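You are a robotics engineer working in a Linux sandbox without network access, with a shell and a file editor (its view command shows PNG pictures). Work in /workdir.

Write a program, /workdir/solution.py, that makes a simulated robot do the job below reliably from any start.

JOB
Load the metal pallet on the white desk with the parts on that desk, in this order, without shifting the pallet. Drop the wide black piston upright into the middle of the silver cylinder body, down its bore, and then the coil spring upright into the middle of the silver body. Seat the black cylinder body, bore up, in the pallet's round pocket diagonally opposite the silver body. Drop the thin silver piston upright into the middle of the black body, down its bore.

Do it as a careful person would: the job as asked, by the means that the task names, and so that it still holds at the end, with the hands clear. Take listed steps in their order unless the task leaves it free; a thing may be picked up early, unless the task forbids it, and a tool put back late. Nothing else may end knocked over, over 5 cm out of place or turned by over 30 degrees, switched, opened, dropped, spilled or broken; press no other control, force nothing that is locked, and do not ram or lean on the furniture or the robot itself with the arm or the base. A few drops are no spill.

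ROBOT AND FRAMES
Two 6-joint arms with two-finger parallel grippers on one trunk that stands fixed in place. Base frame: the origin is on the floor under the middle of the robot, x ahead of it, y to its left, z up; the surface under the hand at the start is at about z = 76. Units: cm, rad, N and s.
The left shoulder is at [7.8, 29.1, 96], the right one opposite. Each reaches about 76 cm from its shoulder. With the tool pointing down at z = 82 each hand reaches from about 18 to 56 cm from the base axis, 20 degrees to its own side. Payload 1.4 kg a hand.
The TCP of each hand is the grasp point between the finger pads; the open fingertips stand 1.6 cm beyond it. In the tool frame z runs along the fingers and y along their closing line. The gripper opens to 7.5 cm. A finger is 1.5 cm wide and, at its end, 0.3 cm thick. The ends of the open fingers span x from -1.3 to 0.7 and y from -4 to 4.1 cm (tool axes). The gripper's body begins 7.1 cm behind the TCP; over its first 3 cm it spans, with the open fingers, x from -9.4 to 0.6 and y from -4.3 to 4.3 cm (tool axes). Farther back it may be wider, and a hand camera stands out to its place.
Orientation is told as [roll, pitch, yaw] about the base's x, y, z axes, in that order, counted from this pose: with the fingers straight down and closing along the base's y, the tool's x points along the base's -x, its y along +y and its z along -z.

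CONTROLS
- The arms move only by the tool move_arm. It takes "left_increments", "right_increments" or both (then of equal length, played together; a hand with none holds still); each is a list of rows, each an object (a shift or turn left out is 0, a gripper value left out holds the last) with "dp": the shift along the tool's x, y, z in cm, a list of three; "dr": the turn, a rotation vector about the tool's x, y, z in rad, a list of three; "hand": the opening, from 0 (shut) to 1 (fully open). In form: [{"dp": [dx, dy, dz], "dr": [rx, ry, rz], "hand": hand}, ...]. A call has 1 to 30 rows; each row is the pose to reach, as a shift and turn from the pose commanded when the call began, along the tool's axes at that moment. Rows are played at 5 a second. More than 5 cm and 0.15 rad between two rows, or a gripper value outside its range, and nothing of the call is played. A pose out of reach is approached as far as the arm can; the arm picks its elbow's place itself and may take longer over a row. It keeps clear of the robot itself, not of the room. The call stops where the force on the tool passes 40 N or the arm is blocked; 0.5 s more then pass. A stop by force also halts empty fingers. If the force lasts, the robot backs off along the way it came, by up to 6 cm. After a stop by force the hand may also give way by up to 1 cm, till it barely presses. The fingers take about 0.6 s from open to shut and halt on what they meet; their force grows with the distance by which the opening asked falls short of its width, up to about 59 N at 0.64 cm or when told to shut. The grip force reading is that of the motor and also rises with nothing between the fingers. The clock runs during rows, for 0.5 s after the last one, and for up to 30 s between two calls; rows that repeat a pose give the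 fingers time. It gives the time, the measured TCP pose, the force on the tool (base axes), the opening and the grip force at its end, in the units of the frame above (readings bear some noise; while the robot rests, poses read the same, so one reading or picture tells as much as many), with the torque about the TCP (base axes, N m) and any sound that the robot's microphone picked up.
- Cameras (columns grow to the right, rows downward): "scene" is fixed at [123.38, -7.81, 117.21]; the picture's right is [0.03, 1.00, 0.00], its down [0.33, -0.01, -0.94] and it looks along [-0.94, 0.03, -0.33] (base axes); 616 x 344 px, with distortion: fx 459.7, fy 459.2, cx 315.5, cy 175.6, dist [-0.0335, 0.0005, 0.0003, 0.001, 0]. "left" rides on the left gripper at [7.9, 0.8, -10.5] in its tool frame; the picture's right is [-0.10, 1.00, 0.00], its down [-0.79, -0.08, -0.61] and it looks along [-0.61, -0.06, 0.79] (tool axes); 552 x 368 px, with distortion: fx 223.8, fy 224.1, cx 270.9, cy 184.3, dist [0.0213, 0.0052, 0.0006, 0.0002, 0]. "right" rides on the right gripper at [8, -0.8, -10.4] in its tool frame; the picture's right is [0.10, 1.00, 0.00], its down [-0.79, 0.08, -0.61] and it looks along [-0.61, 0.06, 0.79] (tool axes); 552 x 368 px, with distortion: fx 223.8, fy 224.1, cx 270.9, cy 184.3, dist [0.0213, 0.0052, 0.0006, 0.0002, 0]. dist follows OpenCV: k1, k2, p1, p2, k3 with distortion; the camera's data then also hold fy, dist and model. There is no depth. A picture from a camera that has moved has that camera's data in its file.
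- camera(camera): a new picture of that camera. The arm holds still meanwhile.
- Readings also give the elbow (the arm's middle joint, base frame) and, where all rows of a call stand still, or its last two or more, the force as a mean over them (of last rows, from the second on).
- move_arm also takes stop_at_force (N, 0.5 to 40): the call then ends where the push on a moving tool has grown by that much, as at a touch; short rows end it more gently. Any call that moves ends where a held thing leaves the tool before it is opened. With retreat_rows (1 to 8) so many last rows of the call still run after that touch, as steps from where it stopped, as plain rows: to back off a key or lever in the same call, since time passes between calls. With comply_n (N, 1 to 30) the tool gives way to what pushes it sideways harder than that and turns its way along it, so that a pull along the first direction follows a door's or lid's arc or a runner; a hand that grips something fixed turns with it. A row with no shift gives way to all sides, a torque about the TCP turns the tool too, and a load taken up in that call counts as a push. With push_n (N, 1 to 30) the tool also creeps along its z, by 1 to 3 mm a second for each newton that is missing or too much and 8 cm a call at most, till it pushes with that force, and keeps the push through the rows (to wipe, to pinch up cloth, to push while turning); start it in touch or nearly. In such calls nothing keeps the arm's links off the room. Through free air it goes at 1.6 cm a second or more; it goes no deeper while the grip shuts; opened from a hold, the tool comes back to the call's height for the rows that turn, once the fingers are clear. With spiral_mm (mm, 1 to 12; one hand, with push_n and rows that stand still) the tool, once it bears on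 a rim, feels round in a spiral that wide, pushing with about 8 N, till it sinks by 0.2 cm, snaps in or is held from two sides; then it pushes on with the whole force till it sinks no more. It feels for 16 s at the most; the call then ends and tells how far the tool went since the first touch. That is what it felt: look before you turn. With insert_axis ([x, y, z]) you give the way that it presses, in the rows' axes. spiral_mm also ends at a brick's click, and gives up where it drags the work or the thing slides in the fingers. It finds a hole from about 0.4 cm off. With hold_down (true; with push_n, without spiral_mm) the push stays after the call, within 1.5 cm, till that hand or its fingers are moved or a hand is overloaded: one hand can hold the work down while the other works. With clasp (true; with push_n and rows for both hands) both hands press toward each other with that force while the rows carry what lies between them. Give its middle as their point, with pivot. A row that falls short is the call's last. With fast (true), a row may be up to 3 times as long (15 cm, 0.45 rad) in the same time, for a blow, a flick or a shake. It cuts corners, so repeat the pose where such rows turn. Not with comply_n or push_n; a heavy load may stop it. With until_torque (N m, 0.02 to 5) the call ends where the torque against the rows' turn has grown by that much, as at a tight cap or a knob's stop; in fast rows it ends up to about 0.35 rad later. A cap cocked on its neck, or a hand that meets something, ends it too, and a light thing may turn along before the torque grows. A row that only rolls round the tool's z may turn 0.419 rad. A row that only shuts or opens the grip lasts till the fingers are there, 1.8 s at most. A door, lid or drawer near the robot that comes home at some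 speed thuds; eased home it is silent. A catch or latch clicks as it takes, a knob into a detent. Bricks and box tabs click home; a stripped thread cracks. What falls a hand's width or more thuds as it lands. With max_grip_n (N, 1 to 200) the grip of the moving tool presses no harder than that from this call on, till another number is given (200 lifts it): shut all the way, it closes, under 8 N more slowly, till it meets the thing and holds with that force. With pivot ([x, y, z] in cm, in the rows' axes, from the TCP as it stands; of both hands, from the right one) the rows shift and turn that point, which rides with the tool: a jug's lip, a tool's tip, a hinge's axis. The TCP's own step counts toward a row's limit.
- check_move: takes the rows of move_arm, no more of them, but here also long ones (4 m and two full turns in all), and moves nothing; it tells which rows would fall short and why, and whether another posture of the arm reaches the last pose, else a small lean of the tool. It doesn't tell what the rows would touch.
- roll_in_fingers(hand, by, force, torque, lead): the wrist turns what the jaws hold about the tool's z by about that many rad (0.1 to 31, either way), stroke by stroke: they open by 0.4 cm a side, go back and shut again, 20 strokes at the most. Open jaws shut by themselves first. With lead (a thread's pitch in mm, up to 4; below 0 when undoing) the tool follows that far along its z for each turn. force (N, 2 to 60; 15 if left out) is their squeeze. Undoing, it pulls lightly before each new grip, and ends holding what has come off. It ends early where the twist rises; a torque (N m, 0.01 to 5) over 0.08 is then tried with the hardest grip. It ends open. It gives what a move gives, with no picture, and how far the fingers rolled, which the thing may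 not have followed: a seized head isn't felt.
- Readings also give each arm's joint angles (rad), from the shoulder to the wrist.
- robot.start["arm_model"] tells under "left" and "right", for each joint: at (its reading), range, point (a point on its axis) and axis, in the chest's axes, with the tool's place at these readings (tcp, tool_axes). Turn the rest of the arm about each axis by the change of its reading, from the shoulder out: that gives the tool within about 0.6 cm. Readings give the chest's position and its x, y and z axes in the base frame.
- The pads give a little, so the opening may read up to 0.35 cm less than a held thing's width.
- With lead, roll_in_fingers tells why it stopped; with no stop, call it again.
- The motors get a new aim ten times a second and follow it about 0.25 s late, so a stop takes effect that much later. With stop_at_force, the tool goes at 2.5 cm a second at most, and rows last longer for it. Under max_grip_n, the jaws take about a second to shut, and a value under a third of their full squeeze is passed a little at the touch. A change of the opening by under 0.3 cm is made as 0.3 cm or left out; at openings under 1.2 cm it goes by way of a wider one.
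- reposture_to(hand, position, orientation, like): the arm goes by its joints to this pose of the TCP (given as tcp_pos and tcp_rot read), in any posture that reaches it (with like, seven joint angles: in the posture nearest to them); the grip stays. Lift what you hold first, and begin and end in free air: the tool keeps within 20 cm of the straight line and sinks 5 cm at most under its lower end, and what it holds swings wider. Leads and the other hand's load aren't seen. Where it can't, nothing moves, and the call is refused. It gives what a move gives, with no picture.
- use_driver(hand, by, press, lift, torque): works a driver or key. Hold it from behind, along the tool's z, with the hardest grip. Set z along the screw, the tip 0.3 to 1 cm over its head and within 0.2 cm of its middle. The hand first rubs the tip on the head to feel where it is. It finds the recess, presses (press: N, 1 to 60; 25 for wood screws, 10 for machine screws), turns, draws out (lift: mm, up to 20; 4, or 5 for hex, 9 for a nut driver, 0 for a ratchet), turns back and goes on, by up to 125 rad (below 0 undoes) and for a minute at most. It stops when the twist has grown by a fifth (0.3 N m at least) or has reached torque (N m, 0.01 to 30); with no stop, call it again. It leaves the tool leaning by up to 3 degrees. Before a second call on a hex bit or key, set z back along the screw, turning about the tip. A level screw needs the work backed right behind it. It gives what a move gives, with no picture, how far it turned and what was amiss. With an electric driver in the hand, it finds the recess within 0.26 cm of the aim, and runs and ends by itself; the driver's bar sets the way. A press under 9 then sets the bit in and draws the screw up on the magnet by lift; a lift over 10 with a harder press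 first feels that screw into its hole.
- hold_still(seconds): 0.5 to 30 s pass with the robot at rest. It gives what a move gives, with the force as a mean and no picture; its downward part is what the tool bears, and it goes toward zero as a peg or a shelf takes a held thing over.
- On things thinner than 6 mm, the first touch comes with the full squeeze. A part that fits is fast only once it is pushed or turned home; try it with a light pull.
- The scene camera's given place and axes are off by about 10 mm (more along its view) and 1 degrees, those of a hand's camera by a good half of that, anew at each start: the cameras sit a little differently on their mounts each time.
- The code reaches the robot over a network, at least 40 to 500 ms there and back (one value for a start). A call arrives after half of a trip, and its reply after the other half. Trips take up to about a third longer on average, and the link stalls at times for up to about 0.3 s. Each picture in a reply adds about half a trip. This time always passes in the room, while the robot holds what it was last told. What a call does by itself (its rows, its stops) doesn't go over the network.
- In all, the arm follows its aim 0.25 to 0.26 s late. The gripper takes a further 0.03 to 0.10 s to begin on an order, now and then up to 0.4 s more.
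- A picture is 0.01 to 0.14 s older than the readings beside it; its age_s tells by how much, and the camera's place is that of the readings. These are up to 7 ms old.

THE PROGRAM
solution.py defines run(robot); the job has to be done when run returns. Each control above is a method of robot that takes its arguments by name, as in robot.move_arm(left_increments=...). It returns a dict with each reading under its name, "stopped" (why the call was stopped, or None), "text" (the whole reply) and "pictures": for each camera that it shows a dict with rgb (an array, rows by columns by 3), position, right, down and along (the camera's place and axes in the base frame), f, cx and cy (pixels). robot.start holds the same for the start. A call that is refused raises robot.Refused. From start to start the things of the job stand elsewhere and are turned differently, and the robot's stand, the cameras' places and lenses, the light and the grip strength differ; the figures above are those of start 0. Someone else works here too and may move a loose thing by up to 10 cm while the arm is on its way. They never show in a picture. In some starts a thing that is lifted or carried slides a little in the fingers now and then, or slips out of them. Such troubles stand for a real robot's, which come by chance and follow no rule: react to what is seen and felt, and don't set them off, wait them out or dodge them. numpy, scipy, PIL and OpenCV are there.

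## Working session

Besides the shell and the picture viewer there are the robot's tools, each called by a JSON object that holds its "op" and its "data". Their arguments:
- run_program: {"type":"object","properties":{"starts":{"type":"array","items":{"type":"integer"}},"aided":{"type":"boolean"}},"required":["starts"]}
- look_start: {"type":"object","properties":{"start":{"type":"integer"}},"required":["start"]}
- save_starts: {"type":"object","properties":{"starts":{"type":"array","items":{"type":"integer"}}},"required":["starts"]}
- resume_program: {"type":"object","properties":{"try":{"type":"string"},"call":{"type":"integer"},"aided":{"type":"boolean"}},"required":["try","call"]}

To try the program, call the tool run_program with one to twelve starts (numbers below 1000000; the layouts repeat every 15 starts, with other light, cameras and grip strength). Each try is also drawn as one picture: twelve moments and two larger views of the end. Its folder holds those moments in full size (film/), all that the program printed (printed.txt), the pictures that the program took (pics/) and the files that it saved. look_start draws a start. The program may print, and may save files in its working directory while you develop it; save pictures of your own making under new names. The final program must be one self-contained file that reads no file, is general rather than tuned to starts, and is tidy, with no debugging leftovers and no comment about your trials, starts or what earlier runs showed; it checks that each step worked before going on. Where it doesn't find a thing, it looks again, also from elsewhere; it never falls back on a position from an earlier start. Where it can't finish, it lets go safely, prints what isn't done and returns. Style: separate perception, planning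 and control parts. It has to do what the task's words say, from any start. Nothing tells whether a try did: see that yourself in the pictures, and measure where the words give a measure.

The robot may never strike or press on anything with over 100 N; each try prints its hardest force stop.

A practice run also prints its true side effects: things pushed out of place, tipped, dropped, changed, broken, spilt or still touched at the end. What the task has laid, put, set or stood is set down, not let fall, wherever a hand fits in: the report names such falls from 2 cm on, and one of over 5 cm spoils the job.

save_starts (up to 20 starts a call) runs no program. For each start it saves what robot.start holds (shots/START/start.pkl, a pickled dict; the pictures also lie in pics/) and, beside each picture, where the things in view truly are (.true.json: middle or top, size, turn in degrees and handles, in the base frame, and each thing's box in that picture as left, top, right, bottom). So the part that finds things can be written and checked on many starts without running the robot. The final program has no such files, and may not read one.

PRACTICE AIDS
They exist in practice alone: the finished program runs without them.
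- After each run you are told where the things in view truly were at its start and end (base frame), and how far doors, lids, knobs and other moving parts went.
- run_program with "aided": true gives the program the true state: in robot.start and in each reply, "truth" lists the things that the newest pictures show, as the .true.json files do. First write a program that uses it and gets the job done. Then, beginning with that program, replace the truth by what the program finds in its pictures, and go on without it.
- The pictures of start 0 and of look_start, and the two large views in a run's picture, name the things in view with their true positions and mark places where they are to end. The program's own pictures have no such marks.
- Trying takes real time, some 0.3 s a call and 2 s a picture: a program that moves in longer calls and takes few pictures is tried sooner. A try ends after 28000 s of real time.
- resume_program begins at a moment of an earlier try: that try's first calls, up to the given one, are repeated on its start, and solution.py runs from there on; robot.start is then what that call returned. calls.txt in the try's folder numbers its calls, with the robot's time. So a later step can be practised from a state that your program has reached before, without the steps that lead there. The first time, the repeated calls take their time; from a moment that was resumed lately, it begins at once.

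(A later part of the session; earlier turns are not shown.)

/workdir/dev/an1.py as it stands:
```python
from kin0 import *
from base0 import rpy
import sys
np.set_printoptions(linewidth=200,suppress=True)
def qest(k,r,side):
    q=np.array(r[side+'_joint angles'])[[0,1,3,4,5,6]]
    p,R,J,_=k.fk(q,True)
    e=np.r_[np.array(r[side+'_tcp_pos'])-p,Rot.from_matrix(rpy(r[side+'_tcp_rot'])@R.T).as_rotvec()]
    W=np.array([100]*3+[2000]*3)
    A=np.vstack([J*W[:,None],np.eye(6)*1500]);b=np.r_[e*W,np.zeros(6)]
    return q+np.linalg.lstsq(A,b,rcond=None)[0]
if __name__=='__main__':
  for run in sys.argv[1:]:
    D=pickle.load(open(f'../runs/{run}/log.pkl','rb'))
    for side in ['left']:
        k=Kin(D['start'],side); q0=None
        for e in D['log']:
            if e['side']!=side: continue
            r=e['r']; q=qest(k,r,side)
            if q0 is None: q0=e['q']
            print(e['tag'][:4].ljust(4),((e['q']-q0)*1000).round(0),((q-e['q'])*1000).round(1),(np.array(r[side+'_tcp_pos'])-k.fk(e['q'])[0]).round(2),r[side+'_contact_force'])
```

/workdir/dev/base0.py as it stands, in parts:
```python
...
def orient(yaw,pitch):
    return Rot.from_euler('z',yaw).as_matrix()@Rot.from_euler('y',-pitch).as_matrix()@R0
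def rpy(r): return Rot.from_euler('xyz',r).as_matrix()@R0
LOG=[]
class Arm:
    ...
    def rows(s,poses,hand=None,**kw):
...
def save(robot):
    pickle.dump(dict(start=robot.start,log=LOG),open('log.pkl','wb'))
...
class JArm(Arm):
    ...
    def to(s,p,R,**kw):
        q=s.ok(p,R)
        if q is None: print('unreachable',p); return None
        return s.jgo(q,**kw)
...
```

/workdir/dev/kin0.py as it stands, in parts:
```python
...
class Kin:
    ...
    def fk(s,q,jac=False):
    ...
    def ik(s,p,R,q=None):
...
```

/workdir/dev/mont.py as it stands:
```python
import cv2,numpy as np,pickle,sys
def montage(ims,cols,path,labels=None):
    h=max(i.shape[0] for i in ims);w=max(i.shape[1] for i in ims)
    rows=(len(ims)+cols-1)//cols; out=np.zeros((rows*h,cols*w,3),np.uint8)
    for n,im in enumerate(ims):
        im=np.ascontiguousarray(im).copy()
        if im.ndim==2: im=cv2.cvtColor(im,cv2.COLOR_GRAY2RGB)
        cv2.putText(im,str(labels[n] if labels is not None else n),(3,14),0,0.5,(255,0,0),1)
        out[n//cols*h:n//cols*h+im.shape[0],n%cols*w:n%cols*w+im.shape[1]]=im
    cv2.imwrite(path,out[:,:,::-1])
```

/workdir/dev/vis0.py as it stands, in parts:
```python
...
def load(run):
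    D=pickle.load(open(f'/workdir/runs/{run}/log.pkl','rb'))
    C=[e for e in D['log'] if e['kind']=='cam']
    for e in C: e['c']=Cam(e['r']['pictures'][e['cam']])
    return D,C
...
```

```bash
cd /workdir/dev; cat > f3.py <<'E'
from vis0 import *
from kin0 import Kin
from an1 import qest
from base0 import rpy
from scipy.optimize import least_squares
X=pickle.load(open('poses.pkl','rb'))
for run in ('006_start13','006_start5'):
    D,C=load(run)
    for side in ('left','right'):
        k=Kin(D['start'],side); E=[x for x in X if x['run']==run and x['side']==side]
        for e in E:
            e['q']=qest(k,e['state'],side); Rt=rpy(e['state'][side+'_tcp_rot']); pt=np.array(e['state'][side+'_tcp_pos'])
            e['mR']=Rt.T@e['R0']; e['mp']=Rt.T@(e['p0']-pt)
        mR=Rot.from_matrix([e['mR'] for e in E]).mean().as_matrix(); mp=np.mean([e['mp'] for e in E],0)
        print(run,side,'mount',mp,np.std([e['mp'] for e in E],0))
        def torque(q):
            p,R,J,P=k.fk(q,True); A=J[3:].T; t=np.zeros(6)
            for m,c,n in ((1.2,(P[1]+P[2])/2,2),(1.0,(P[2]+P[3])/2,3),(0.4,P[3],3),(0.4,P[5],5),(0.6,p-R@[4.3,0,11],6)):
                for j in range(n): t[j]+=A[j]@np.cross((c-P[j])/100,[0,0,-9.81*m])
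            return t
        for e in E: e['tau']=torque(e['q'])
        def res(x,mode):
            r=[]
            for e in E:
                q=e['q']+x[:6]
                if mode>=1: q=q+x[12:18]*e['tau']
                if mode>=2: q=q+x[18:24]*np.sign(e['tau'])
                p,R=k.fk(q); Rc=R@Rot.from_rotvec(x[6:9]).as_matrix()@mR; pc=p+R@(mp+x[9:12])
                if mode>=3: pc=pc+x[24:27]
                dr=Rot.from_matrix(e['R']@Rc.T).as_rotvec(); lever=Rc[:,2]*15
                r.append(np.r_[(e['p']-pc+np.cross(dr,lever))/0.05,dr/0.003])
            return np.r_[np.ravel(r),x[:6]/0.04,x[6:9]/0.012,x[9:12]/0.6,x[12:18]/0.02,x[18:24]/0.01,x[24:27]/0.2]
        for mode in (0,1,2,3):
            s=least_squares(res,np.zeros(27),args=(mode,),loss='soft_l1'); x=s.x; r=s.fun[:len(E)*6].reshape(-1,6)*[.5,.5,.5,3,3,3]
            print(mode,'rms mm/mrad',np.sqrt((r**2).mean(0)).round(2),'dq',(x[:6]*1000).round(0),'mount',(x[6:9]*1000).round(0),(x[9:12]*10).round(1),'c',(x[12:18]*1000).round(1),'b',(x[18:24]*1000).round(1),x[24:])
        if side=='right' and run[-1]=='3':
            for e,a in zip(E,r): print(a.round(1),e['q'].round(2),e['tau'].round(2))
E
time python3 f3.py
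```

```text
006_start13 left mount [  7.891   0.733 -10.465] [0.025 0.032 0.016]
0 rms mm/mrad [ 2.56  0.72  1.77 18.57  8.24 12.42] dq [ 11.  -6.  18. -22.  30.  26.] mount [-13. -11.  -4.] [-3.7  5.   1.1] c [0. 0. 0. 0. 0. 0.] b [0. 0. 0. 0. 0. 0.] [0. 0. 0.]
1 rms mm/mrad [ 2.56  0.68  1.8  18.35  7.36 12.28] dq [ 11. -27.  22. -23.  28.  26.] mount [-14. -14.  -4.] [-3.5  5.   4.1] c [ 0.   1.2  0.  10.7 31.  -0. ] b [0. 0. 0. 0. 0. 0.] [0. 0. 0.]
2 rms mm/mrad [ 2.53  0.72  1.8  18.4   7.2  12.23] dq [ 11. -26.  20. -20.  29.  25.] mount [-14. -15.  -4.] [-3.7  5.2  4.5] c [-0.   1.2  0.2 12.  11.4 -0. ] b [-0.  -1.4  1.1 -1.1  2.9  1.3] [0. 0. 0.]
3 rms mm/mrad [ 2.5   0.72  1.77 18.58  7.24 12.23] dq [  8. -12.   6. -20.  30.  22.] mount [-11. -13.  -4.] [-5.2  5.4  3.5] c [ 0.   0.6  1.1 12.4  8.1 -0. ] b [ 0.  -0.7  0.4 -1.1  2.9  1.2] [-0.317  0.025 -0.101]
006_start13 right mount [  8.033  -0.726 -10.443] [0.047 0.048 0.029]
0 rms mm/mrad [0.54 1.3  0.4  2.52 2.06 3.6 ] dq [ 11.  -5.  13. -15.  30. -21.] mount [10.  1. -1.] [ 0.3 -2.4 -4.3] c [0. 0. 0. 0. 0. 0.] b [0. 0. 0. 0. 0. 0.] [0. 0. 0.]
1 rms mm/mrad [0.51 1.31 0.34 2.48 1.47 3.36] dq [ 12. -12.  14. -13.  32. -20.] mount [ 9. -1. -0.] [ 0.7 -2.6 -2.5] c [ 0.   0.6 -1.1 13.8 13.3  0. ] b [0. 0. 0. 0. 0. 0.] [0. 0. 0.]
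2 rms mm/mrad [0.49 1.32 0.34 2.43 1.67 2.98] dq [ 11. -11.  16. -14.  32. -18.] mount [ 9. -1. -0.] [ 0.8 -2.5 -2.6] c [-0.   0.6 -1.6 10.   9.5 -0. ] b [-0.  -0.7  0.9  1.5  0.1  3.1] [0. 0. 0.]
3 rms mm/mrad [0.42 1.25 0.33 2.36 1.82 2.95] dq [  7. -15.  21. -13.  32. -22.] mount [ 7. -1. -1.] [ 1.  -2.8 -2.4] c [-0.   0.7 -2.5  9.8 11.  -0. ] b [-0.  -0.9  1.2  1.9  0.1  3. ] [-0.041  0.259 -0.028]
[ 0.4 -0.5 -0.  -0.9 -3.7 -6.3] [ 0.47  0.66  1.34  0.86  1.34 -0.7 ] [ 0.    9.71  4.94  0.32  0.1  -0.  ]
[-0.8  1.9  0.4 -2.5 -1.5  1.5] [ 0.4   0.81  1.16  0.93  1.41 -0.59] [ 0.   10.55  4.92  0.28  0.07 -0.  ]
[ 0.3 -0.6 -0.  -0.2  0.1  0.3] [0.5  0.39 1.85 0.33 1.58 0.02] [ 0.    7.9   4.91  0.64 -0.01 -0.  ]
[-0.4  1.5  0.   1.1 -1.4  3.3] [0.4  0.66 1.36 0.86 1.75 0.62] [ 0.    9.66  4.9   0.3  -0.08 -0.  ]
[-0.9  0.5 -0.8 -3.4  1.   2.3] [0.72 0.42 1.58 0.7  1.93 0.63] [ 0.    8.27  5.12  0.5  -0.15 -0.  ]
[0.  1.3 0.6 0.3 2.1 1.2] [ 0.27  0.05  2.04  0.52  1.47 -0.18] [ 0.    5.5   5.13  0.6   0.04 -0.  ]
[-0.1 -1.  -0.2 -0.9 -0.2 -1.6] [0.56 0.85 0.91 1.12 1.83 0.81] [ 0.   10.85  5.    0.3  -0.11 -0.  ]
[-0.  -1.1 -0.4 -2.3 -1.3 -0.1] [0.61 0.63 1.59 0.5  2.17 0.89] [ 0.    9.36  4.77  0.45 -0.24 -0.  ]
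[-0.6  2.4 -0.2  2.1 -0.1  0.5] [ 0.15  0.55  1.41  0.89  1.21 -0.82] [ 0.    9.05  4.99  0.34  0.15 -0.  ]
[ 0.3 -0.1  0.5  2.2 -0.4 -2.7] [ 0.27  0.6   1.29  0.9   1.51 -0.15] [ 0.    9.48  5.1   0.41  0.02 -0.  ]
[ 0.2 -0.5  0.  -4.3 -1.3 -5.5] [ 0.42  0.49  1.71  0.49  1.34 -0.43] [ 0.    8.52  4.84  0.5   0.09 -0.  ]
[-0.2  1.9  0.1  1.8 -1.   3.6] [0.42 0.47 1.54 0.7  1.78 0.42] [ 0.    8.62  5.1   0.49 -0.09 -0.  ]
[ 0.2 -0.2 -0.1 -3.3 -0.3 -0.4] [ 0.44  0.99  0.76  1.41  1.59 -0.54] [ 0.   11.17  4.66 -0.04 -0.01  0.  ]
[ 0.1  1.7  0.   1.4 -0.1  4.5] [0.4  0.42 1.8  0.49 1.84 0.5 ] [ 0.    7.98  4.82  0.5  -0.11 -0.  ]
[ 0.4 -1.1  0.2  0.3 -2.1 -2.5] [0.43 0.81 0.96 1.16 1.76 0.71] [ 0.   10.57  4.95  0.25 -0.08 -0.  ]
[ 0.4 -1.1 -0.2  4.4  4.6 -0.5] [0.43 0.58 1.38 0.71 1.65 0.14] [ 0.    9.42  5.18  0.53 -0.03 -0.  ]
006_start5 left mount [  7.961   0.776 -10.53 ] [0.027 0.031 0.011]
0 rms mm/mrad [ 3.1   3.36  3.97 33.01 20.51 18.74] dq [ 13.  -6.   6. -28.  39.   0.] mount [-14. -13.   3.] [ 1.5 -9.1 -0.2] c [0. 0. 0. 0. 0. 0.] b [0. 0. 0. 0. 0. 0.] [0. 0. 0.]
1 rms mm/mrad [ 3.06  3.08  3.86 32.31 20.14 17.93] dq [  12.    1. -155.  -52.   52.    3.] mount [ -2. -18.   2.] [-0.3 -9.9  3.1] c [ 0.  -2.1 33.7 48.3 77.2 -0. ] b [0. 0. 0. 0. 0. 0.] [0. 0. 0.]
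2 rms mm/mrad [ 2.89  3.36  3.83 31.66 20.09 17.31] dq [  12.   -2. -137.  -47.   49.    3.] mount [ -4. -23.   2.] [  0.2 -10.1   4.5] c [-0.  -1.9 30.5 53.6 14.8 -0. ] b [-0.  -0.1 -2.5 -1.9  7.6  0.2] [0. 0. 0.]
3 rms mm/mrad [ 2.61  2.75  3.75 31.51 19.59 17.61] dq [   1.   23. -149.  -58.   51.   -6.] mount [ 4. -8.  3.] [-2.4 -8.4  4.5] c [-0.  -2.8 26.9 66.  14.1 -0. ] b [ 0.   1.3 -2.5 -2.1  5.6 -0.4] [-1.117 -0.036 -0.15 ]
006_start5 right mount [  7.874  -0.729 -10.362] [0.037 0.06  0.015]
0 rms mm/mrad [0.6  1.26 1.11 2.25 2.26 2.95] dq [  2. -16.  16. -10.   3.  43.] mount [-9. -1.  4.] [ 2.8 -2.4  2. ] c [0. 0. 0. 0. 0. 0.] b [0. 0. 0. 0. 0. 0.] [0. 0. 0.]
1 rms mm/mrad [0.53 1.2  0.56 2.15 2.22 2.66] dq [  2. -38.  19.  -6.   5.  44.] mount [-10.  -6.   4.] [ 2.9 -2.5  4.9] c [-0.   1.9 -1.4 17.3 34.2 -0. ] b [0. 0. 0. 0. 0. 0.] [0. 0. 0.]
2 rms mm/mrad [0.53 1.21 0.57 1.88 2.17 2.58] dq [  2. -36.  18.  -5.   5.  44.] mount [-10.  -7.   4.] [ 2.8 -2.5  4.8] c [-0.   1.9 -1.3 17.4 28.4  0. ] b [-0.  -1.7  1.  -0.3  1.4 -0.1] [0. 0. 0.]
3 rms mm/mrad [0.38 1.25 0.57 1.72 1.72 2.57] dq [ -1. -17.   1.  -3.   4.  40.] mount [-11.  -5.   4.] [ 1.2 -2.2  2.5] c [-0.   1.  -0.7 13.7 19.7  0. ] b [-0.  -1.   0.1 -0.2  1.1 -0.2] [-0.36  -0.015 -0.196]
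real	0m53.071s
user	0m52.479s
sys	0m0.182s
```

```bash
cd /workdir/dev; python3 - <<'E'
import re
s=open('f3.py').read()
s=s.replace("        mR=Rot","""        mv=[m for m in D['log'] if m['kind']=='move' and m['side']==side]
        for e in E:
            i=[j for j,m in enumerate(mv) if m['r']['t']==e['state']['t']][0]
            e['dq']=e['q']-qest(k,mv[i-1]['r'],side)
        E=[e for e in E if e['inl']>0.42]; print(len(E))
        mR=Rot""")
s=s.replace("q=q+x[18:24]*np.sign(e['tau'])","q=q+x[18:24]*np.clip(e['dq']/0.006,-1,1)")
s=s.replace("for mode in (0,1,2,3)","for mode in (2,)").replace("if side=='right' and run[-1]=='3':","if 1:").replace("e['q'].round(2),e['tau'].round(2)","e['dq'].round(2),e['tau'].round(2),round(e['inl'],2)")
open('f3.py','w').write(s)
E
time python3 f3.py
```

```text
6
006_start13 left mount [  7.871   0.76  -10.461] [0.018 0.031 0.02 ]
2 rms mm/mrad [0.4  0.44 0.29 2.92 1.35 1.85] dq [ 11. -34.  15. -26.  31.  26.] mount [-13. -12.  -4.] [-3.8  4.2  2.2] c [-0.   2.1  2.5 -1.8  3.8 -0. ] b [-2.1 -1.6  0.2  0.5 -1.2 -0.8] [0. 0. 0.]
[-0.8 -0.2  0.  -6.8 -1.1  2.9] [ 0.75  0.88 -0.91 -0.05  0.    0.02] [ 0.   11.76  4.9   0.25 -0.    0.  ] 0.44
[-0.1 -0.3  0.2  1.4 -1.5  1.9] [ 0.01  0.27 -0.85  0.84 -0.13 -0.36] [ 0.   10.98  5.22  0.53  0.13  0.  ] 0.52
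[ 0.5  0.7  0.4  0.4 -0.4 -0.5] [ 0.03  0.07  0.04 -0.21  0.15  0.29] [ 0.   11.43  5.34  0.64  0.07  0.  ] 0.5
[-0.2 -0.4 -0.2  0.2  1.6  1.2] [-0.14  0.28 -0.69  0.67 -0.47 -1.09] [ 0.   11.29  4.99  0.32  0.16  0.  ] 0.52
[ 0.1 -0.1 -0.6  0.6  0.5 -2.5] [ 0.2   0.02  0.13 -0.39  0.19  0.62] [ 0.   11.66  5.29  0.59  0.07  0.  ] 0.52
[ 0.   0.6  0.   1.6 -2.1 -0.7] [-0.07  0.17 -0.15 -0.23 -0.51 -0.68] [ 0.   12.15  5.47  0.79  0.07  0.  ] 0.49
16
006_start13 right mount [  8.033  -0.726 -10.443] [0.047 0.048 0.029]
2 rms mm/mrad [0.35 0.64 0.25 2.54 1.52 1.45] dq [ 13. -17.  11. -12.  32. -18.] mount [ 9. -2. -0.] [ 0.4 -2.7 -2.3] c [ 0.   1.1 -0.6 12.2 15.   0. ] b [-2.7 -0.6  0.4  0.4 -0.9 -1.6] [0. 0. 0.]
[ 0.1 -0.3 -0.3 -1.4 -2.2 -1.3] [ 0.07  0.61 -0.22 -0.65 -0.23 -1.11] [ 0.    9.71  4.94  0.32  0.1  -0.  ] 0.56
[ 0.  -0.5  0.3 -3.2 -0.3 -2.5] [-0.08  0.15 -0.18  0.06  0.07  0.11] [ 0.   10.55  4.92  0.28  0.07 -0.  ] 0.5
[ 0.2 -0.  -0.1 -1.1 -0.5  1.6] [ 0.1  -0.42  0.69 -0.6   0.17  0.6 ] [ 0.    7.9   4.91  0.64 -0.01 -0.  ] 0.56
[-0.1 -0.2 -0.3  1.2 -0.8 -0.7] [-0.1   0.27 -0.49  0.53  0.17  0.6 ] [ 0.    9.66  4.9   0.3  -0.08 -0.  ] 0.65
[-0.8  1.4 -0.7 -4.   0.3  3.5] [ 0.33 -0.24  0.22 -0.16  0.18  0.01] [ 0.    8.27  5.12  0.5  -0.15 -0.  ] 0.53
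[-0.   0.3  0.3 -1.   1.8  0.8] [-0.45 -0.37  0.46 -0.18 -0.46 -0.8 ] [ 0.    5.5   5.13  0.6   0.04 -0.  ] 0.5
[-0.2 -0.3 -0.2 -0.8 -0.3 -0.2] [ 0.29  0.81 -1.13  0.6   0.36  0.98] [ 0.   10.85  5.    0.3  -0.11 -0.  ] 0.6
[-0.1 -0.4 -0.2 -3.8 -1.4  0.7] [ 0.05 -0.22  0.68 -0.62  0.33  0.08] [ 0.    9.36  4.77  0.45 -0.24 -0.  ] 0.47
[-0.6  0.3 -0.   2.3 -1.5  0.2] [-0.45 -0.08 -0.18  0.39 -0.95 -1.72] [ 0.    9.05  4.99  0.34  0.15 -0.  ] 0.55
[-0.4  0.2  0.2  1.8  0.2 -1.3] [ 0.11  0.05 -0.12  0.01  0.3   0.67] [ 0.    9.48  5.1   0.41  0.02 -0.  ] 0.55
[ 0.   0.1  0.1 -4.6 -2.3 -0.4] [ 0.16 -0.11  0.43 -0.41 -0.17 -0.28] [ 0.    8.52  4.84  0.5   0.09 -0.  ] 0.54
[ 0.1  0.4  0.1  1.5 -1.6 -0. ] [-0.   -0.02 -0.17  0.21  0.44  0.85] [ 0.    8.62  5.1   0.49 -0.09 -0.  ] 0.67
[ 0.3  0.5 -0.  -0.4  0.4 -2.2] [ 0.02  0.52 -0.78  0.71 -0.19 -0.96] [ 0.   11.17  4.66 -0.04 -0.01  0.  ] 0.57
[ 0.2  0.2 -0.   0.7 -0.1  0.3] [-0.04 -0.57  1.03 -0.93  0.24  1.05] [ 0.    7.98  4.82  0.5  -0.11 -0.  ] 0.59
[-0.2 -0.2  0.1  2.2 -1.1 -0.7] [ 0.03  0.39 -0.84  0.67 -0.07  0.21] [ 0.   10.57  4.95  0.25 -0.08 -0.  ] 0.69
[ 0.7 -1.8  0.3  4.2  3.9  1.4] [-0.   -0.23  0.42 -0.44 -0.11 -0.57] [ 0.    9.42  5.18  0.53 -0.03 -0.  ] 0.56
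3
006_start5 left mount [  7.943   0.803 -10.52 ] [0.003 0.035 0.013]
2 rms mm/mrad [0.25 0.75 0.11 1.48 2.35 2.47] dq [ 18. -10.   3. -50.  50.   8.] mount [-3. -6.  2.] [ 0.4 -6.7  1.2] c [-0.  -0.3  4.6 -4.2 10.6  0. ] b [ 1.   0.6 -3.6  2.6  2.   0.5] [0. 0. 0.]
[-0.1 -0.2 -0.   0.7 -1.1  3.3] [ 0.02  0.08 -0.   -0.17  0.14  0.3 ] [ 0.   11.48  5.33  0.63  0.07  0.  ] 0.49
[ 0.3  1.2 -0.1 -2.2 -3.1 -0. ] [ 0.14 -0.05 -0.1   0.21  0.19  0.3 ] [ 0.   11.17  5.28  0.59 -0.12  0.  ] 0.53
[-0.3 -0.3  0.1  1.1  2.4 -2.8] [ 0.05 -0.62  0.76  0.03  0.08  0.22] [ 0.    8.15  5.14  0.61 -0.14  0.  ] 0.43
16
006_start5 right mount [  7.874  -0.729 -10.362] [0.037 0.06  0.015]
2 rms mm/mrad [0.48 0.52 0.42 2.22 2.47 1.31] dq [  2. -42.  21.  -3.   5.  43.] mount [-11.  -6.   4.] [ 3.5 -2.4  4.4] c [ 0.   2.6 -2.3 11.1 32.1 -0. ] b [-2.4 -1.1 -0.2 -0.8 -1.3 -0.4] [0. 0. 0.]
[-0.1  0.4 -0.1  0.2 -1.  -0.4] [-0.02  0.5  -0.32 -0.45 -0.22 -1.2 ] [ 0.   10.08  4.96  0.31  0.1  -0.  ] 0.54
[-0.4 -0.3  0.3 -4.3 -5.5 -2.7] [-0.09  0.14 -0.17  0.05  0.07  0.11] [ 0.   10.85  4.94  0.28  0.07  0.  ] 0.51
[-0.1  0.  -0.1 -0.2  0.3  3. ] [ 0.1  -0.42  0.72 -0.61  0.18  0.61] [ 0.    8.24  4.93  0.63 -0.    0.  ] 0.56
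[ 0.6 -0.2 -0.3  2.7 -1.4  0.5] [-0.1   0.27 -0.52  0.56  0.16  0.6 ] [ 0.    9.99  4.93  0.29 -0.08 -0.  ] 0.67
[-1.   1.2 -0.7 -2.5  0.8  1.1] [ 0.31 -0.25  0.25 -0.2   0.17 -0.  ] [ 0.    8.58  5.13  0.5  -0.14  0.  ] 0.55
[ 0.4 -0.   0.3 -2.3  5.6 -0.3] [-0.44 -0.37  0.48 -0.2  -0.45 -0.79] [0.   5.81 5.12 0.61 0.04 0.  ] 0.5
[-0.6 -0.6 -0.3  0.6 -1.4 -0.4] [ 0.28  0.85 -1.25  0.68  0.37  0.98] [ 0.   11.24  4.96  0.3  -0.11 -0.  ] 0.61
[-0.5  0.  -0.1 -1.9 -3.7 -1.7] [ 0.04 -0.27  0.77 -0.67  0.33  0.07] [ 0.    9.67  4.82  0.46 -0.23  0.  ] 0.51
[-0.5  0.3  1.1 -0.6 -2.  -0.3] [-0.44 -0.09 -0.17  0.38 -0.95 -1.7 ] [ 0.    9.31  5.01  0.35  0.15 -0.  ] 0.52
[ 0.1 -0.   0.6 -0.9 -1.3 -1. ] [ 0.11  0.05 -0.13  0.02  0.29  0.67] [ 0.    9.75  5.11  0.42  0.03 -0.  ] 0.58
[-0.  -0.3  0.3 -1.2  0.3 -1.2] [ 0.16 -0.1   0.44 -0.42 -0.17 -0.28] [ 0.    8.84  4.87  0.51  0.1  -0.  ] 0.52
[-0.1  0.2 -0.3  0.5  0.9  0.9] [-0.01 -0.02 -0.17  0.21  0.44  0.85] [ 0.    8.93  5.12  0.5  -0.09  0.  ] 0.7
[ 0.9  0.1 -0.1  0.6 -1.   1.2] [-0.01 -0.05  0.27 -0.22  0.06  0.09] [ 0.    8.26  4.82  0.5  -0.11  0.  ] 0.57
[ 0.  -0.9 -0.3  3.1 -2.2 -0.6] [ 0.03  0.42 -0.94  0.74 -0.07  0.21] [ 0.   10.92  4.92  0.25 -0.08  0.  ] 0.71
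[ 0.5 -1.   0.3  4.8  2.1  0.7] [-0.   -0.26  0.5  -0.5  -0.12 -0.58] [ 0.    9.72  5.2   0.54 -0.03  0.  ] 0.55
[-0.2  0.1 -0.2  1.3  0.2  0.5] [ 0.13  0.29 -0.39  0.36 -0.05 -0.05] [ 0.   11.08  4.95  0.25 -0.01  0.  ] 0.61
real	0m9.588s
user	0m9.244s
sys	0m0.249s
```

```bash
cd /workdir; cat > solution.py <<'E'
import sys; sys.path.insert(0,'/workdir/dev')
from base0 import *
def run(robot):
    A=JArm(robot,'left'); k=A.k
    R=orient(-0.39,0.6); p=np.array([60,8,88.]); u=np.array([np.cos(-0.39),np.sin(-0.39),0]); v=np.array([-u[1],u[0],0])
    A.to(p,R); LOG[-1]['tag']='go'
    def go(d,tag,n=1,hold=0,**kw):
        p0=A.p.copy(); A.rows([(p0+(p+d-p0)*i/n,R) for i in range(1,n+1)]+[(p+d,R)]*hold,**kw); LOG[-1].update(tag=tag,q=k.ik(p+d,R,A.q)[0],d=d)
    for i in range(40): go(u*0.005*i,'rad',hold=1)
    for i in range(16): go(u*0.2*(i%2),'ab',hold=1)
    for i in range(12): go(u*0.2*(i%2),'ab10',n=10,hold=1)
    for i in range(12): go(np.array([0,0,2.])*(1-i%2),'z',n=4,hold=1)
    for i in range(12): go(np.array([0,0,2.])*(1-i%2),'z20',n=20,hold=1)
    for i in range(12): go(np.array([0,0,2.])*(1-i%2),'zf',n=4,hold=1,stop_at_force=30)
    save(robot)
E
cat > dev/an5.py <<'E'
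from an1 import *
D=pickle.load(open(f'../runs/{sys.argv[1]}/log.pkl','rb'));side='left'
k=Kin(D['start'],side); q0=None
for e in D['log'][1:]:
    r=e['r']; q=qest(k,r,side)
    if q0 is None: q0=e['q']; p0=k.fk(q0)[0]; a=-0.39; B=np.array([[np.cos(a),np.sin(a),0],[-np.sin(a),np.cos(a),0],[0,0,1]])
    print(e['tag'][:4].ljust(4),'%5.2f'%((B@e['d']).sum()*10),' '.join('%3.0f'%v for v in (q-e['q'])*1000),'|',' '.join('%5.1f'%v for v in 10*B@(np.array(r[side+'_tcp_pos'])-p0)),'|',' '.join('%4.1f'%v for v in B@r.get(side+'_mean force',r[side+'_contact_force'])))
E
```

```text
(no output)
```

{"op": "run_program", "data": {"starts": [0], "aided": true}}

```text
start 0: the program ran to its end; ended at 214 s after 105 calls; force stops 0; side effects: none; picture: runs/007_start0/film.png
truly, at the start (base frame, cm): wide piston middle [41.9, -1.3, 77.0], turned -115.0 degrees; wide-bore cylinder body middle [56.0, -4.8, 80.7], turned 135.0 degrees; coil spring middle [47.4, 8.3, 76.7], turned 86.0 degrees; narrow-bore cylinder body middle [64.3, 21.2, 77.1], turned 5.0 degrees; pallet 04 front right pocket top [59.5, 8.0, 79.4], turned 135.0 degrees; thin piston middle [60.9, 15.6, 77.0], turned -168.0 degrees; enter key middle [40.6, -46.3, 78.5], slid to -0.0 (shut 0.0, open 0.2); laptop middle [44.7, -38.7, 77.2], turned -139.0 degrees; laptop lid middle [56.5, -52.3, 91.0], turned to 112.0 degrees (shut 0.0, open 130.0); workpiece pallet middle [57.8, 1.6, 78.0], turned 135.0 degrees; network plug middle [58.6, -23.8, 77.4], turned -139.0 degrees
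truly, at the end (base frame, cm): wide piston middle [41.9, -1.3, 77.0], turned -115.0 degrees; wide-bore cylinder body middle [56.0, -4.8, 80.7], turned 135.0 degrees; coil spring middle [47.4, 8.3, 76.7], turned 86.0 degrees; narrow-bore cylinder body middle [64.3, 21.2, 77.1], turned 5.0 degrees; pallet 04 front right pocket top [59.5, 8.0, 79.4], turned 135.0 degrees; thin piston middle [60.9, 15.6, 77.0], turned -168.0 degrees; workpiece pallet middle [57.8, 1.6, 78.0], turned 135.0 degrees; network cable middle [76.0, -3.2, 75.0]; enter key middle [40.6, -46.3, 78.5], slid to -0.0 (shut 0.0, open 0.2); laptop middle [44.7, -38.7, 77.2], turned -139.0 degrees; laptop lid middle [56.5, -52.3, 91.0], turned to 112.0 degrees (shut 0.0, open 130.0); network plug middle [58.6, -23.8, 77.4], turned -139.0 degrees
truly, parts that move: enter key slides from 0 (shut) to 2 (open) mm: -0 at the start, -0 to -0 on the way, -0 at the end; laptop lid turns from 0 (shut) to 130 (open) degrees: 112 at the start, 112 to 112 on the way, 112 at the end
```

```bash
cd /workdir/dev; python3 an5.py 007_start0
```

```text
rad   0.00   2  -8  -2   6   3   6 |  -0.3  -0.9   4.5 | -7.7 -0.7 -0.8
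rad   0.05   2  -8  -1   6   3   6 |  -0.3  -0.8   4.5 | -7.3 -0.5 -0.7
rad   0.10   2  -9  -1   6   3   6 |  -0.2  -0.7   4.5 | -7.2 -0.3 -0.9
rad   0.15   2  -9  -0   5   3   6 |  -0.2  -0.7   4.5 | -7.2 -0.6 -0.7
rad   0.20   1  -9   0   5   3   6 |  -0.2  -0.6   4.5 | -7.2 -0.6 -0.6
rad   0.25   1  -9   0   5   3   6 |  -0.2  -0.6   4.5 | -6.9 -0.7 -0.3
rad   0.30   1  -9   1   5   3   6 |  -0.1  -0.6   4.5 | -6.6 -0.6 -0.5
rad   0.35   1  -9   1   4   3   6 |  -0.1  -0.6   4.5 | -6.5 -0.5 -0.7
rad   0.40   1  -9   1   5   3   6 |  -0.0  -0.4   4.5 | -6.2 -0.6 -0.4
rad   0.45   1  -9   1   4   3   6 |  -0.0  -0.4   4.5 | -6.2 -0.4 -0.3
rad   0.50   1 -10   1   4   3   7 |   0.1  -0.5   4.6 | -6.2 -0.3 -0.3
rad   0.55   1 -10   2   4   3   7 |   0.1  -0.5   4.6 | -6.2 -0.2 -0.4
rad   0.60   1 -10   2   4   3   7 |   0.2  -0.4   4.6 | -6.2 -0.7 -0.3
rad   0.65   1 -11   3   3   3   7 |   0.2  -0.4   4.6 | -6.0 -0.5 -0.8
rad   0.70   1 -11   3   3   3   7 |   0.2  -0.4   4.6 | -6.4 -0.5 -0.6
rad   0.75   1 -11   4   3   3   7 |   0.2  -0.3   4.6 | -6.0 -0.3 -0.5
rad   0.80   1 -11   4   2   3   7 |   0.2  -0.3   4.5 | -5.7 -0.5 -0.3
rad   0.85   1 -11   5   2   3   7 |   0.3  -0.3   4.5 | -5.7 -0.3 -0.1
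rad   0.90   1 -11   4   2   3   7 |   0.3  -0.2   4.5 | -5.5 -0.5 -0.3
rad   0.95   1 -11   4   2   3   7 |   0.3  -0.2   4.5 | -5.6 -0.2 -0.5
rad   1.00   1 -11   5   2   3   7 |   0.4  -0.2   4.5 | -5.5 -0.3 -0.4
rad   1.05   1 -12   5   2   3   7 |   0.4  -0.2   4.5 | -5.0 -0.5 -0.1
rad   1.10   1 -12   6   1   3   7 |   0.4  -0.2   4.4 | -5.1 -0.6 -0.3
rad   1.15   1 -12   6   1   3   7 |   0.4  -0.2   4.4 | -5.1 -0.3 -0.4
rad   1.20   1 -12   7   1   3   7 |   0.5  -0.1   4.4 | -5.2 -0.5 -0.1
rad   1.25   0 -13   8   1   3   7 |   0.4  -0.0   4.4 | -4.6 -0.5 -0.1
rad   1.30   0 -13   8   0   3   7 |   0.4  -0.0   4.4 | -4.9 -0.2  0.1
rad   1.35   0 -13   9  -0   3   7 |   0.4  -0.0   4.3 | -4.8 -0.4 -0.3
rad   1.40   0 -13   9  -1   3   6 |   0.6   0.1   4.2 | -4.8 -0.4 -0.1
rad   1.45   0 -13  10  -1   3   6 |   0.6   0.1   4.2 | -4.5 -0.4 -0.2
rad   1.50   0 -14  10  -1   3   6 |   0.6   0.1   4.2 | -4.2  0.0  0.0
rad   1.55   0 -14  10  -1   3   6 |   0.6   0.1   4.2 | -4.4 -0.5 -0.4
rad   1.60   0 -14  11  -1   3   6 |   0.6   0.1   4.1 | -4.4 -0.5 -0.2
rad   1.65   0 -14  11  -2   3   6 |   0.7   0.2   4.1 | -4.1 -0.5 -0.2
rad   1.70   0 -14  11  -2   3   6 |   0.7   0.2   4.1 | -4.6 -0.3  0.1
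rad   1.75   0 -14  12  -2   3   6 |   0.7   0.2   4.1 | -4.1 -0.4  0.0
rad   1.80  -0 -14  12  -2   3   6 |   0.6   0.3   4.0 | -3.8 -0.4 -0.0
rad   1.85  -0 -15  13  -3   3   6 |   0.6   0.3   4.0 | -4.1 -0.1  0.1
rad   1.90  -0 -15  13  -3   2   6 |   0.7   0.3   4.0 | -4.0 -0.2 -0.2
rad   1.95  -0 -15  14  -3   2   6 |   0.7   0.3   4.0 | -4.1 -0.1 -0.0
ab    0.00   0  -5  25 -10   3   4 |  -3.3   0.2  -5.0 |  8.4 -0.7  0.4
ab    2.00   0 -15  35 -18   4   5 |  -1.0   0.3  -1.9 | -5.4 -0.4 -1.2
ab    0.00   0  -4  17  -9   4   5 |  -1.7   0.3  -3.0 |  5.2 -0.3  1.0
ab    2.00   0 -15  38 -19   3   4 |  -1.6   0.1  -2.7 | -5.0 -0.3 -1.2
ab    0.00   0  -4  16 -10   4   5 |  -1.4   0.3  -2.6 |  3.9  0.6  1.2
ab    2.00   1 -15  37 -19   3   4 |  -1.4   0.1  -2.7 | -5.0 -0.3 -1.0
ab    0.00   0  -4  15  -9   4   5 |  -1.5   0.2  -2.5 |  1.6 -0.8  0.6
ab    2.00   1 -15  37 -19   3   4 |  -1.4   0.1  -2.6 | -4.5 -0.7 -2.0
ab    0.00  -0  -4  20  -9   3   5 |  -2.3   0.3  -3.6 |  6.2  0.7  0.5
ab    2.00  -0 -16  35 -15   3   5 |  -1.7   0.5  -2.0 | -4.1  0.0 -0.7
ab    0.00  -1  -5  15  -7   3   5 |  -1.7   0.6  -2.0 |  5.4 -0.4  0.8
ab    2.00  -0 -16  37 -17   2   4 |  -1.7   0.4  -2.1 | -3.4 -0.6 -1.8
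ab    0.00  -0  -5  15  -7   3   5 |  -1.6   0.5  -1.9 |  3.4 -0.4 -0.5
ab    2.00  -0 -16  37 -17   2   4 |  -1.6   0.3  -2.0 | -3.5 -0.5 -1.5
ab    0.00  -0  -5  15  -7   2   4 |  -1.6   0.5  -1.9 |  4.3 -0.8  0.6
ab    2.00  -0 -16  34 -17   2   4 |  -1.0   0.4  -1.2 | -4.5 -0.9 -0.6
ab10  0.00  -0  -4  15  -8   2   4 |  -1.5   0.3  -2.2 |  4.1 -0.4  0.6
ab10  2.00  -0 -16  37 -18   2   4 |  -1.6   0.2  -2.3 | -4.5 -0.4 -1.5
ab10  0.00  -0  -5  20  -8   2   4 |  -2.5   0.4  -3.4 |  5.6 -0.2  0.3
ab10  2.00   0 -17  37 -17   2   3 |  -1.7   0.1  -2.0 | -2.6  0.5 -0.9
ab10  0.00  -0  -4  14  -7   2   3 |  -1.6   0.2  -1.8 |  2.5  0.2  0.4
ab10  2.00   0 -16  36 -17   2   3 |  -1.6   0.1  -1.9 | -3.7 -0.3 -1.4
ab10  0.00  -0  -5  14  -6   2   3 |  -1.5   0.3  -1.6 |  2.3 -1.4  0.0
ab10  2.00   0 -17  36 -16   2   3 |  -1.5   0.0  -1.5 | -4.2  0.4 -0.6
ab10  0.00   0  -5  23 -10   2   3 |  -2.8   0.2  -4.0 |  5.9  0.5  0.0
ab10  2.00  -1 -17  41 -19   2   3 |  -2.1   0.6  -3.1 | -4.7  0.0 -2.3
ab10  0.00  -1  -5  13  -8   2   3 |  -0.9   0.6  -0.8 |  4.3  0.5  0.3
ab10  2.00  -0 -17  32 -16   2   3 |  -0.5   0.3   0.1 | -6.1  0.9 -0.6
z    20.00  -1  -4  35 -22   2   3 |  -2.5   0.5  12.5 | -0.2  0.0 -1.6
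z     0.00  -0  -6  20  -3   2   3 |  -3.7   0.4  -3.5 |  6.0  0.5  1.5
z    20.00  -1  -5  38 -22   2   3 |  -3.2   0.5  11.4 | -2.0  0.1 -2.5
z     0.00  -0  -6  18  -4   2   3 |  -3.1   0.4  -2.6 |  3.6 -0.8  0.1
z    20.00  -0  -5  39 -21   2   3 |  -3.6   0.5  11.5 | -1.5 -0.6 -2.3
z     0.00  -1  -7  18  -4   2   3 |  -2.8   0.6  -2.0 |  4.8  0.1  2.0
z    20.00  -0  -5  40 -21   2   3 |  -3.8   0.4  11.0 | -1.9  0.4 -1.3
z     0.00  -1  -7  23  -6   2   3 |  -3.7   0.6  -3.6 |  5.2 -0.3  1.3
z    20.00  -0  -6  41 -25   2   3 |  -3.2   0.2  11.5 | -1.5 -0.7 -1.0
z     0.00   0  -7  23  -5   2   3 |  -3.7   0.1  -3.7 |  5.5  0.4  0.9
z    20.00  -1  -7  39 -22   2   2 |  -3.4   0.9  12.2 | -2.6 -1.1 -1.9
z     0.00  -0  -7  17  -4   2   3 |  -2.8   0.4  -1.6 |  4.6 -0.1  1.0
z20  20.00  -1  -7  37 -22   2   2 |  -3.0   0.6  12.9 | -3.7  0.0 -3.0
z20   0.00  -1  -8  17  -2   2   3 |  -3.0   0.5  -1.4 |  2.2  0.1  0.0
z20  20.00  -0  -7  32 -20   1   2 |  -2.0   0.5  14.7 | -2.9 -0.2 -2.1
z20   0.00  -0  -8  14   1   2   2 |  -2.9   0.4  -0.4 |  4.0  0.6  0.6
z20  20.00  -0  -8  40 -22   2   2 |  -3.4   0.3  12.4 | -3.2  0.1 -1.1
z20   0.00  -1  -9  21  -5   2   2 |  -3.2   0.5  -2.0 |  4.1 -0.6  0.7
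z20  20.00  -1  -8  40 -24   0   1 |  -3.2   0.9  12.8 | -1.5 -0.2 -2.2
z20   0.00  -0 -10  17  -1   1   1 |  -3.0   0.2  -0.4 |  7.2  1.0  1.5
z20  20.00  -1  -8  39 -22   1   1 |  -3.3   0.6  13.0 | -9.0 -0.1 -2.6
z20   0.00  -1 -10  18  -2   2   1 |  -3.0   0.8  -0.3 |  1.6 -0.8  0.6
z20  20.00  -1  -9  38 -22   1   1 |  -2.8   0.7  14.1 | -3.4  0.3 -2.5
z20   0.00  -1 -10  14  -2   1   1 |  -2.3   0.4   1.1 |  3.5 -0.7  1.3
zf   20.00  -1  -9  35 -20   0   1 |  -2.8   0.7  14.9 | -3.6  0.4 -1.8
zf    0.00  -1 -11  19  -4   0   1 |  -2.8   0.6  -0.3 |  3.7 -0.5  1.1
zf   20.00  -1 -10  36 -21   1   1 |  -2.9   0.7  14.8 | -4.4 -1.2 -2.7
zf    0.00  -1 -11  22  -7   0   1 |  -2.8   0.6  -0.8 |  4.5 -1.2  1.5
zf   20.00  -1  -9  37 -22   1   1 |  -2.7   0.7  14.4 | -10.6 -0.3 -3.8
zf    0.00  -0 -10  22  -7   1   2 |  -3.0   0.3  -1.4 |  2.3  0.4  0.0
zf   20.00  -1 -10  39 -23   1   1 |  -2.9   0.8  14.1 | -3.1  0.1 -1.0
zf    0.00  -1 -11  20  -6   1   1 |  -2.5   0.7   0.1 |  5.1 -0.2  1.7
zf   20.00  -1 -10  41 -24   1   2 |  -3.0   0.4  14.0 | -3.1 -0.1 -1.5
zf    0.00  -1 -12  17  -2   1   1 |  -2.3   0.4   1.0 |  3.5  0.2  0.4
zf   20.00  -1 -10  32 -18   1   1 |  -2.3   0.4  16.5 | -3.5  0.5 -1.7
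zf    0.00  -1 -12  19  -4   0   1 |  -2.4   0.6   0.5 |  3.4 -1.1  2.1
```

```bash
cd /workdir; ls; ls dev runs view | head -100; wc -l dev/*.py; cat solution.py
```

```text
dev
pics
runs
shots
solution.py
start0
view
dev:
__pycache__
an1.py
an2.py
an3.py
an4.py
an5.py
base0.py
dims.pkl
dims2.pkl
f1.py
f2.py
f3.py
fit0.py
kin0.py
mont.py
poses.pkl
vis0.py

runs:
002_start1
003_start0
004_start0
004_start18
005_start0
006_start13
006_start5
007_start0

view:
a.png
b.png
left0.png
left1.png
left2.png
scene0.png
scene1.png
scene2.png
z.png
   21 dev/an1.py
   16 dev/an2.py
   13 dev/an3.py
    7 dev/an4.py
    7 dev/an5.py
   65 dev/base0.py
    8 dev/f1.py
   26 dev/f2.py
   42 dev/f3.py
  109 dev/fit0.py
   38 dev/kin0.py
   10 dev/mont.py
   22 dev/vis0.py
  384 total
import sys; sys.path.insert(0,'/workdir/dev')
from base0 import *
def run(robot):
    A=JArm(robot,'left'); k=A.k
    R=orient(-0.39,0.6); p=np.array([60,8,88.]); u=np.array([np.cos(-0.39),np.sin(-0.39),0]); v=np.array([-u[1],u[0],0])
    A.to(p,R); LOG[-1]['tag']='go'
    def go(d,tag,n=1,hold=0,**kw):
        p0=A.p.copy(); A.rows([(p0+(p+d-p0)*i/n,R) for i in range(1,n+1)]+[(p+d,R)]*hold,**kw); LOG[-1].update(tag=tag,q=k.ik(p+d,R,A.q)[0],d=d)
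    for i in range(40): go(u*0.005*i,'rad',hold=1)
    for i in range(16): go(u*0.2*(i%2),'ab',hold=1)
    for i in range(12): go(u*0.2*(i%2),'ab10',n=10,hold=1)
    for i in range(12): go(np.array([0,0,2.])*(1-i%2),'z',n=4,hold=1)
    for i in range(12): go(np.array([0,0,2.])*(1-i%2),'z20',n=20,hold=1)
    for i in range(12): go(np.array([0,0,2.])*(1-i%2),'zf',n=4,hold=1,stop_at_force=30)
    save(robot)
```

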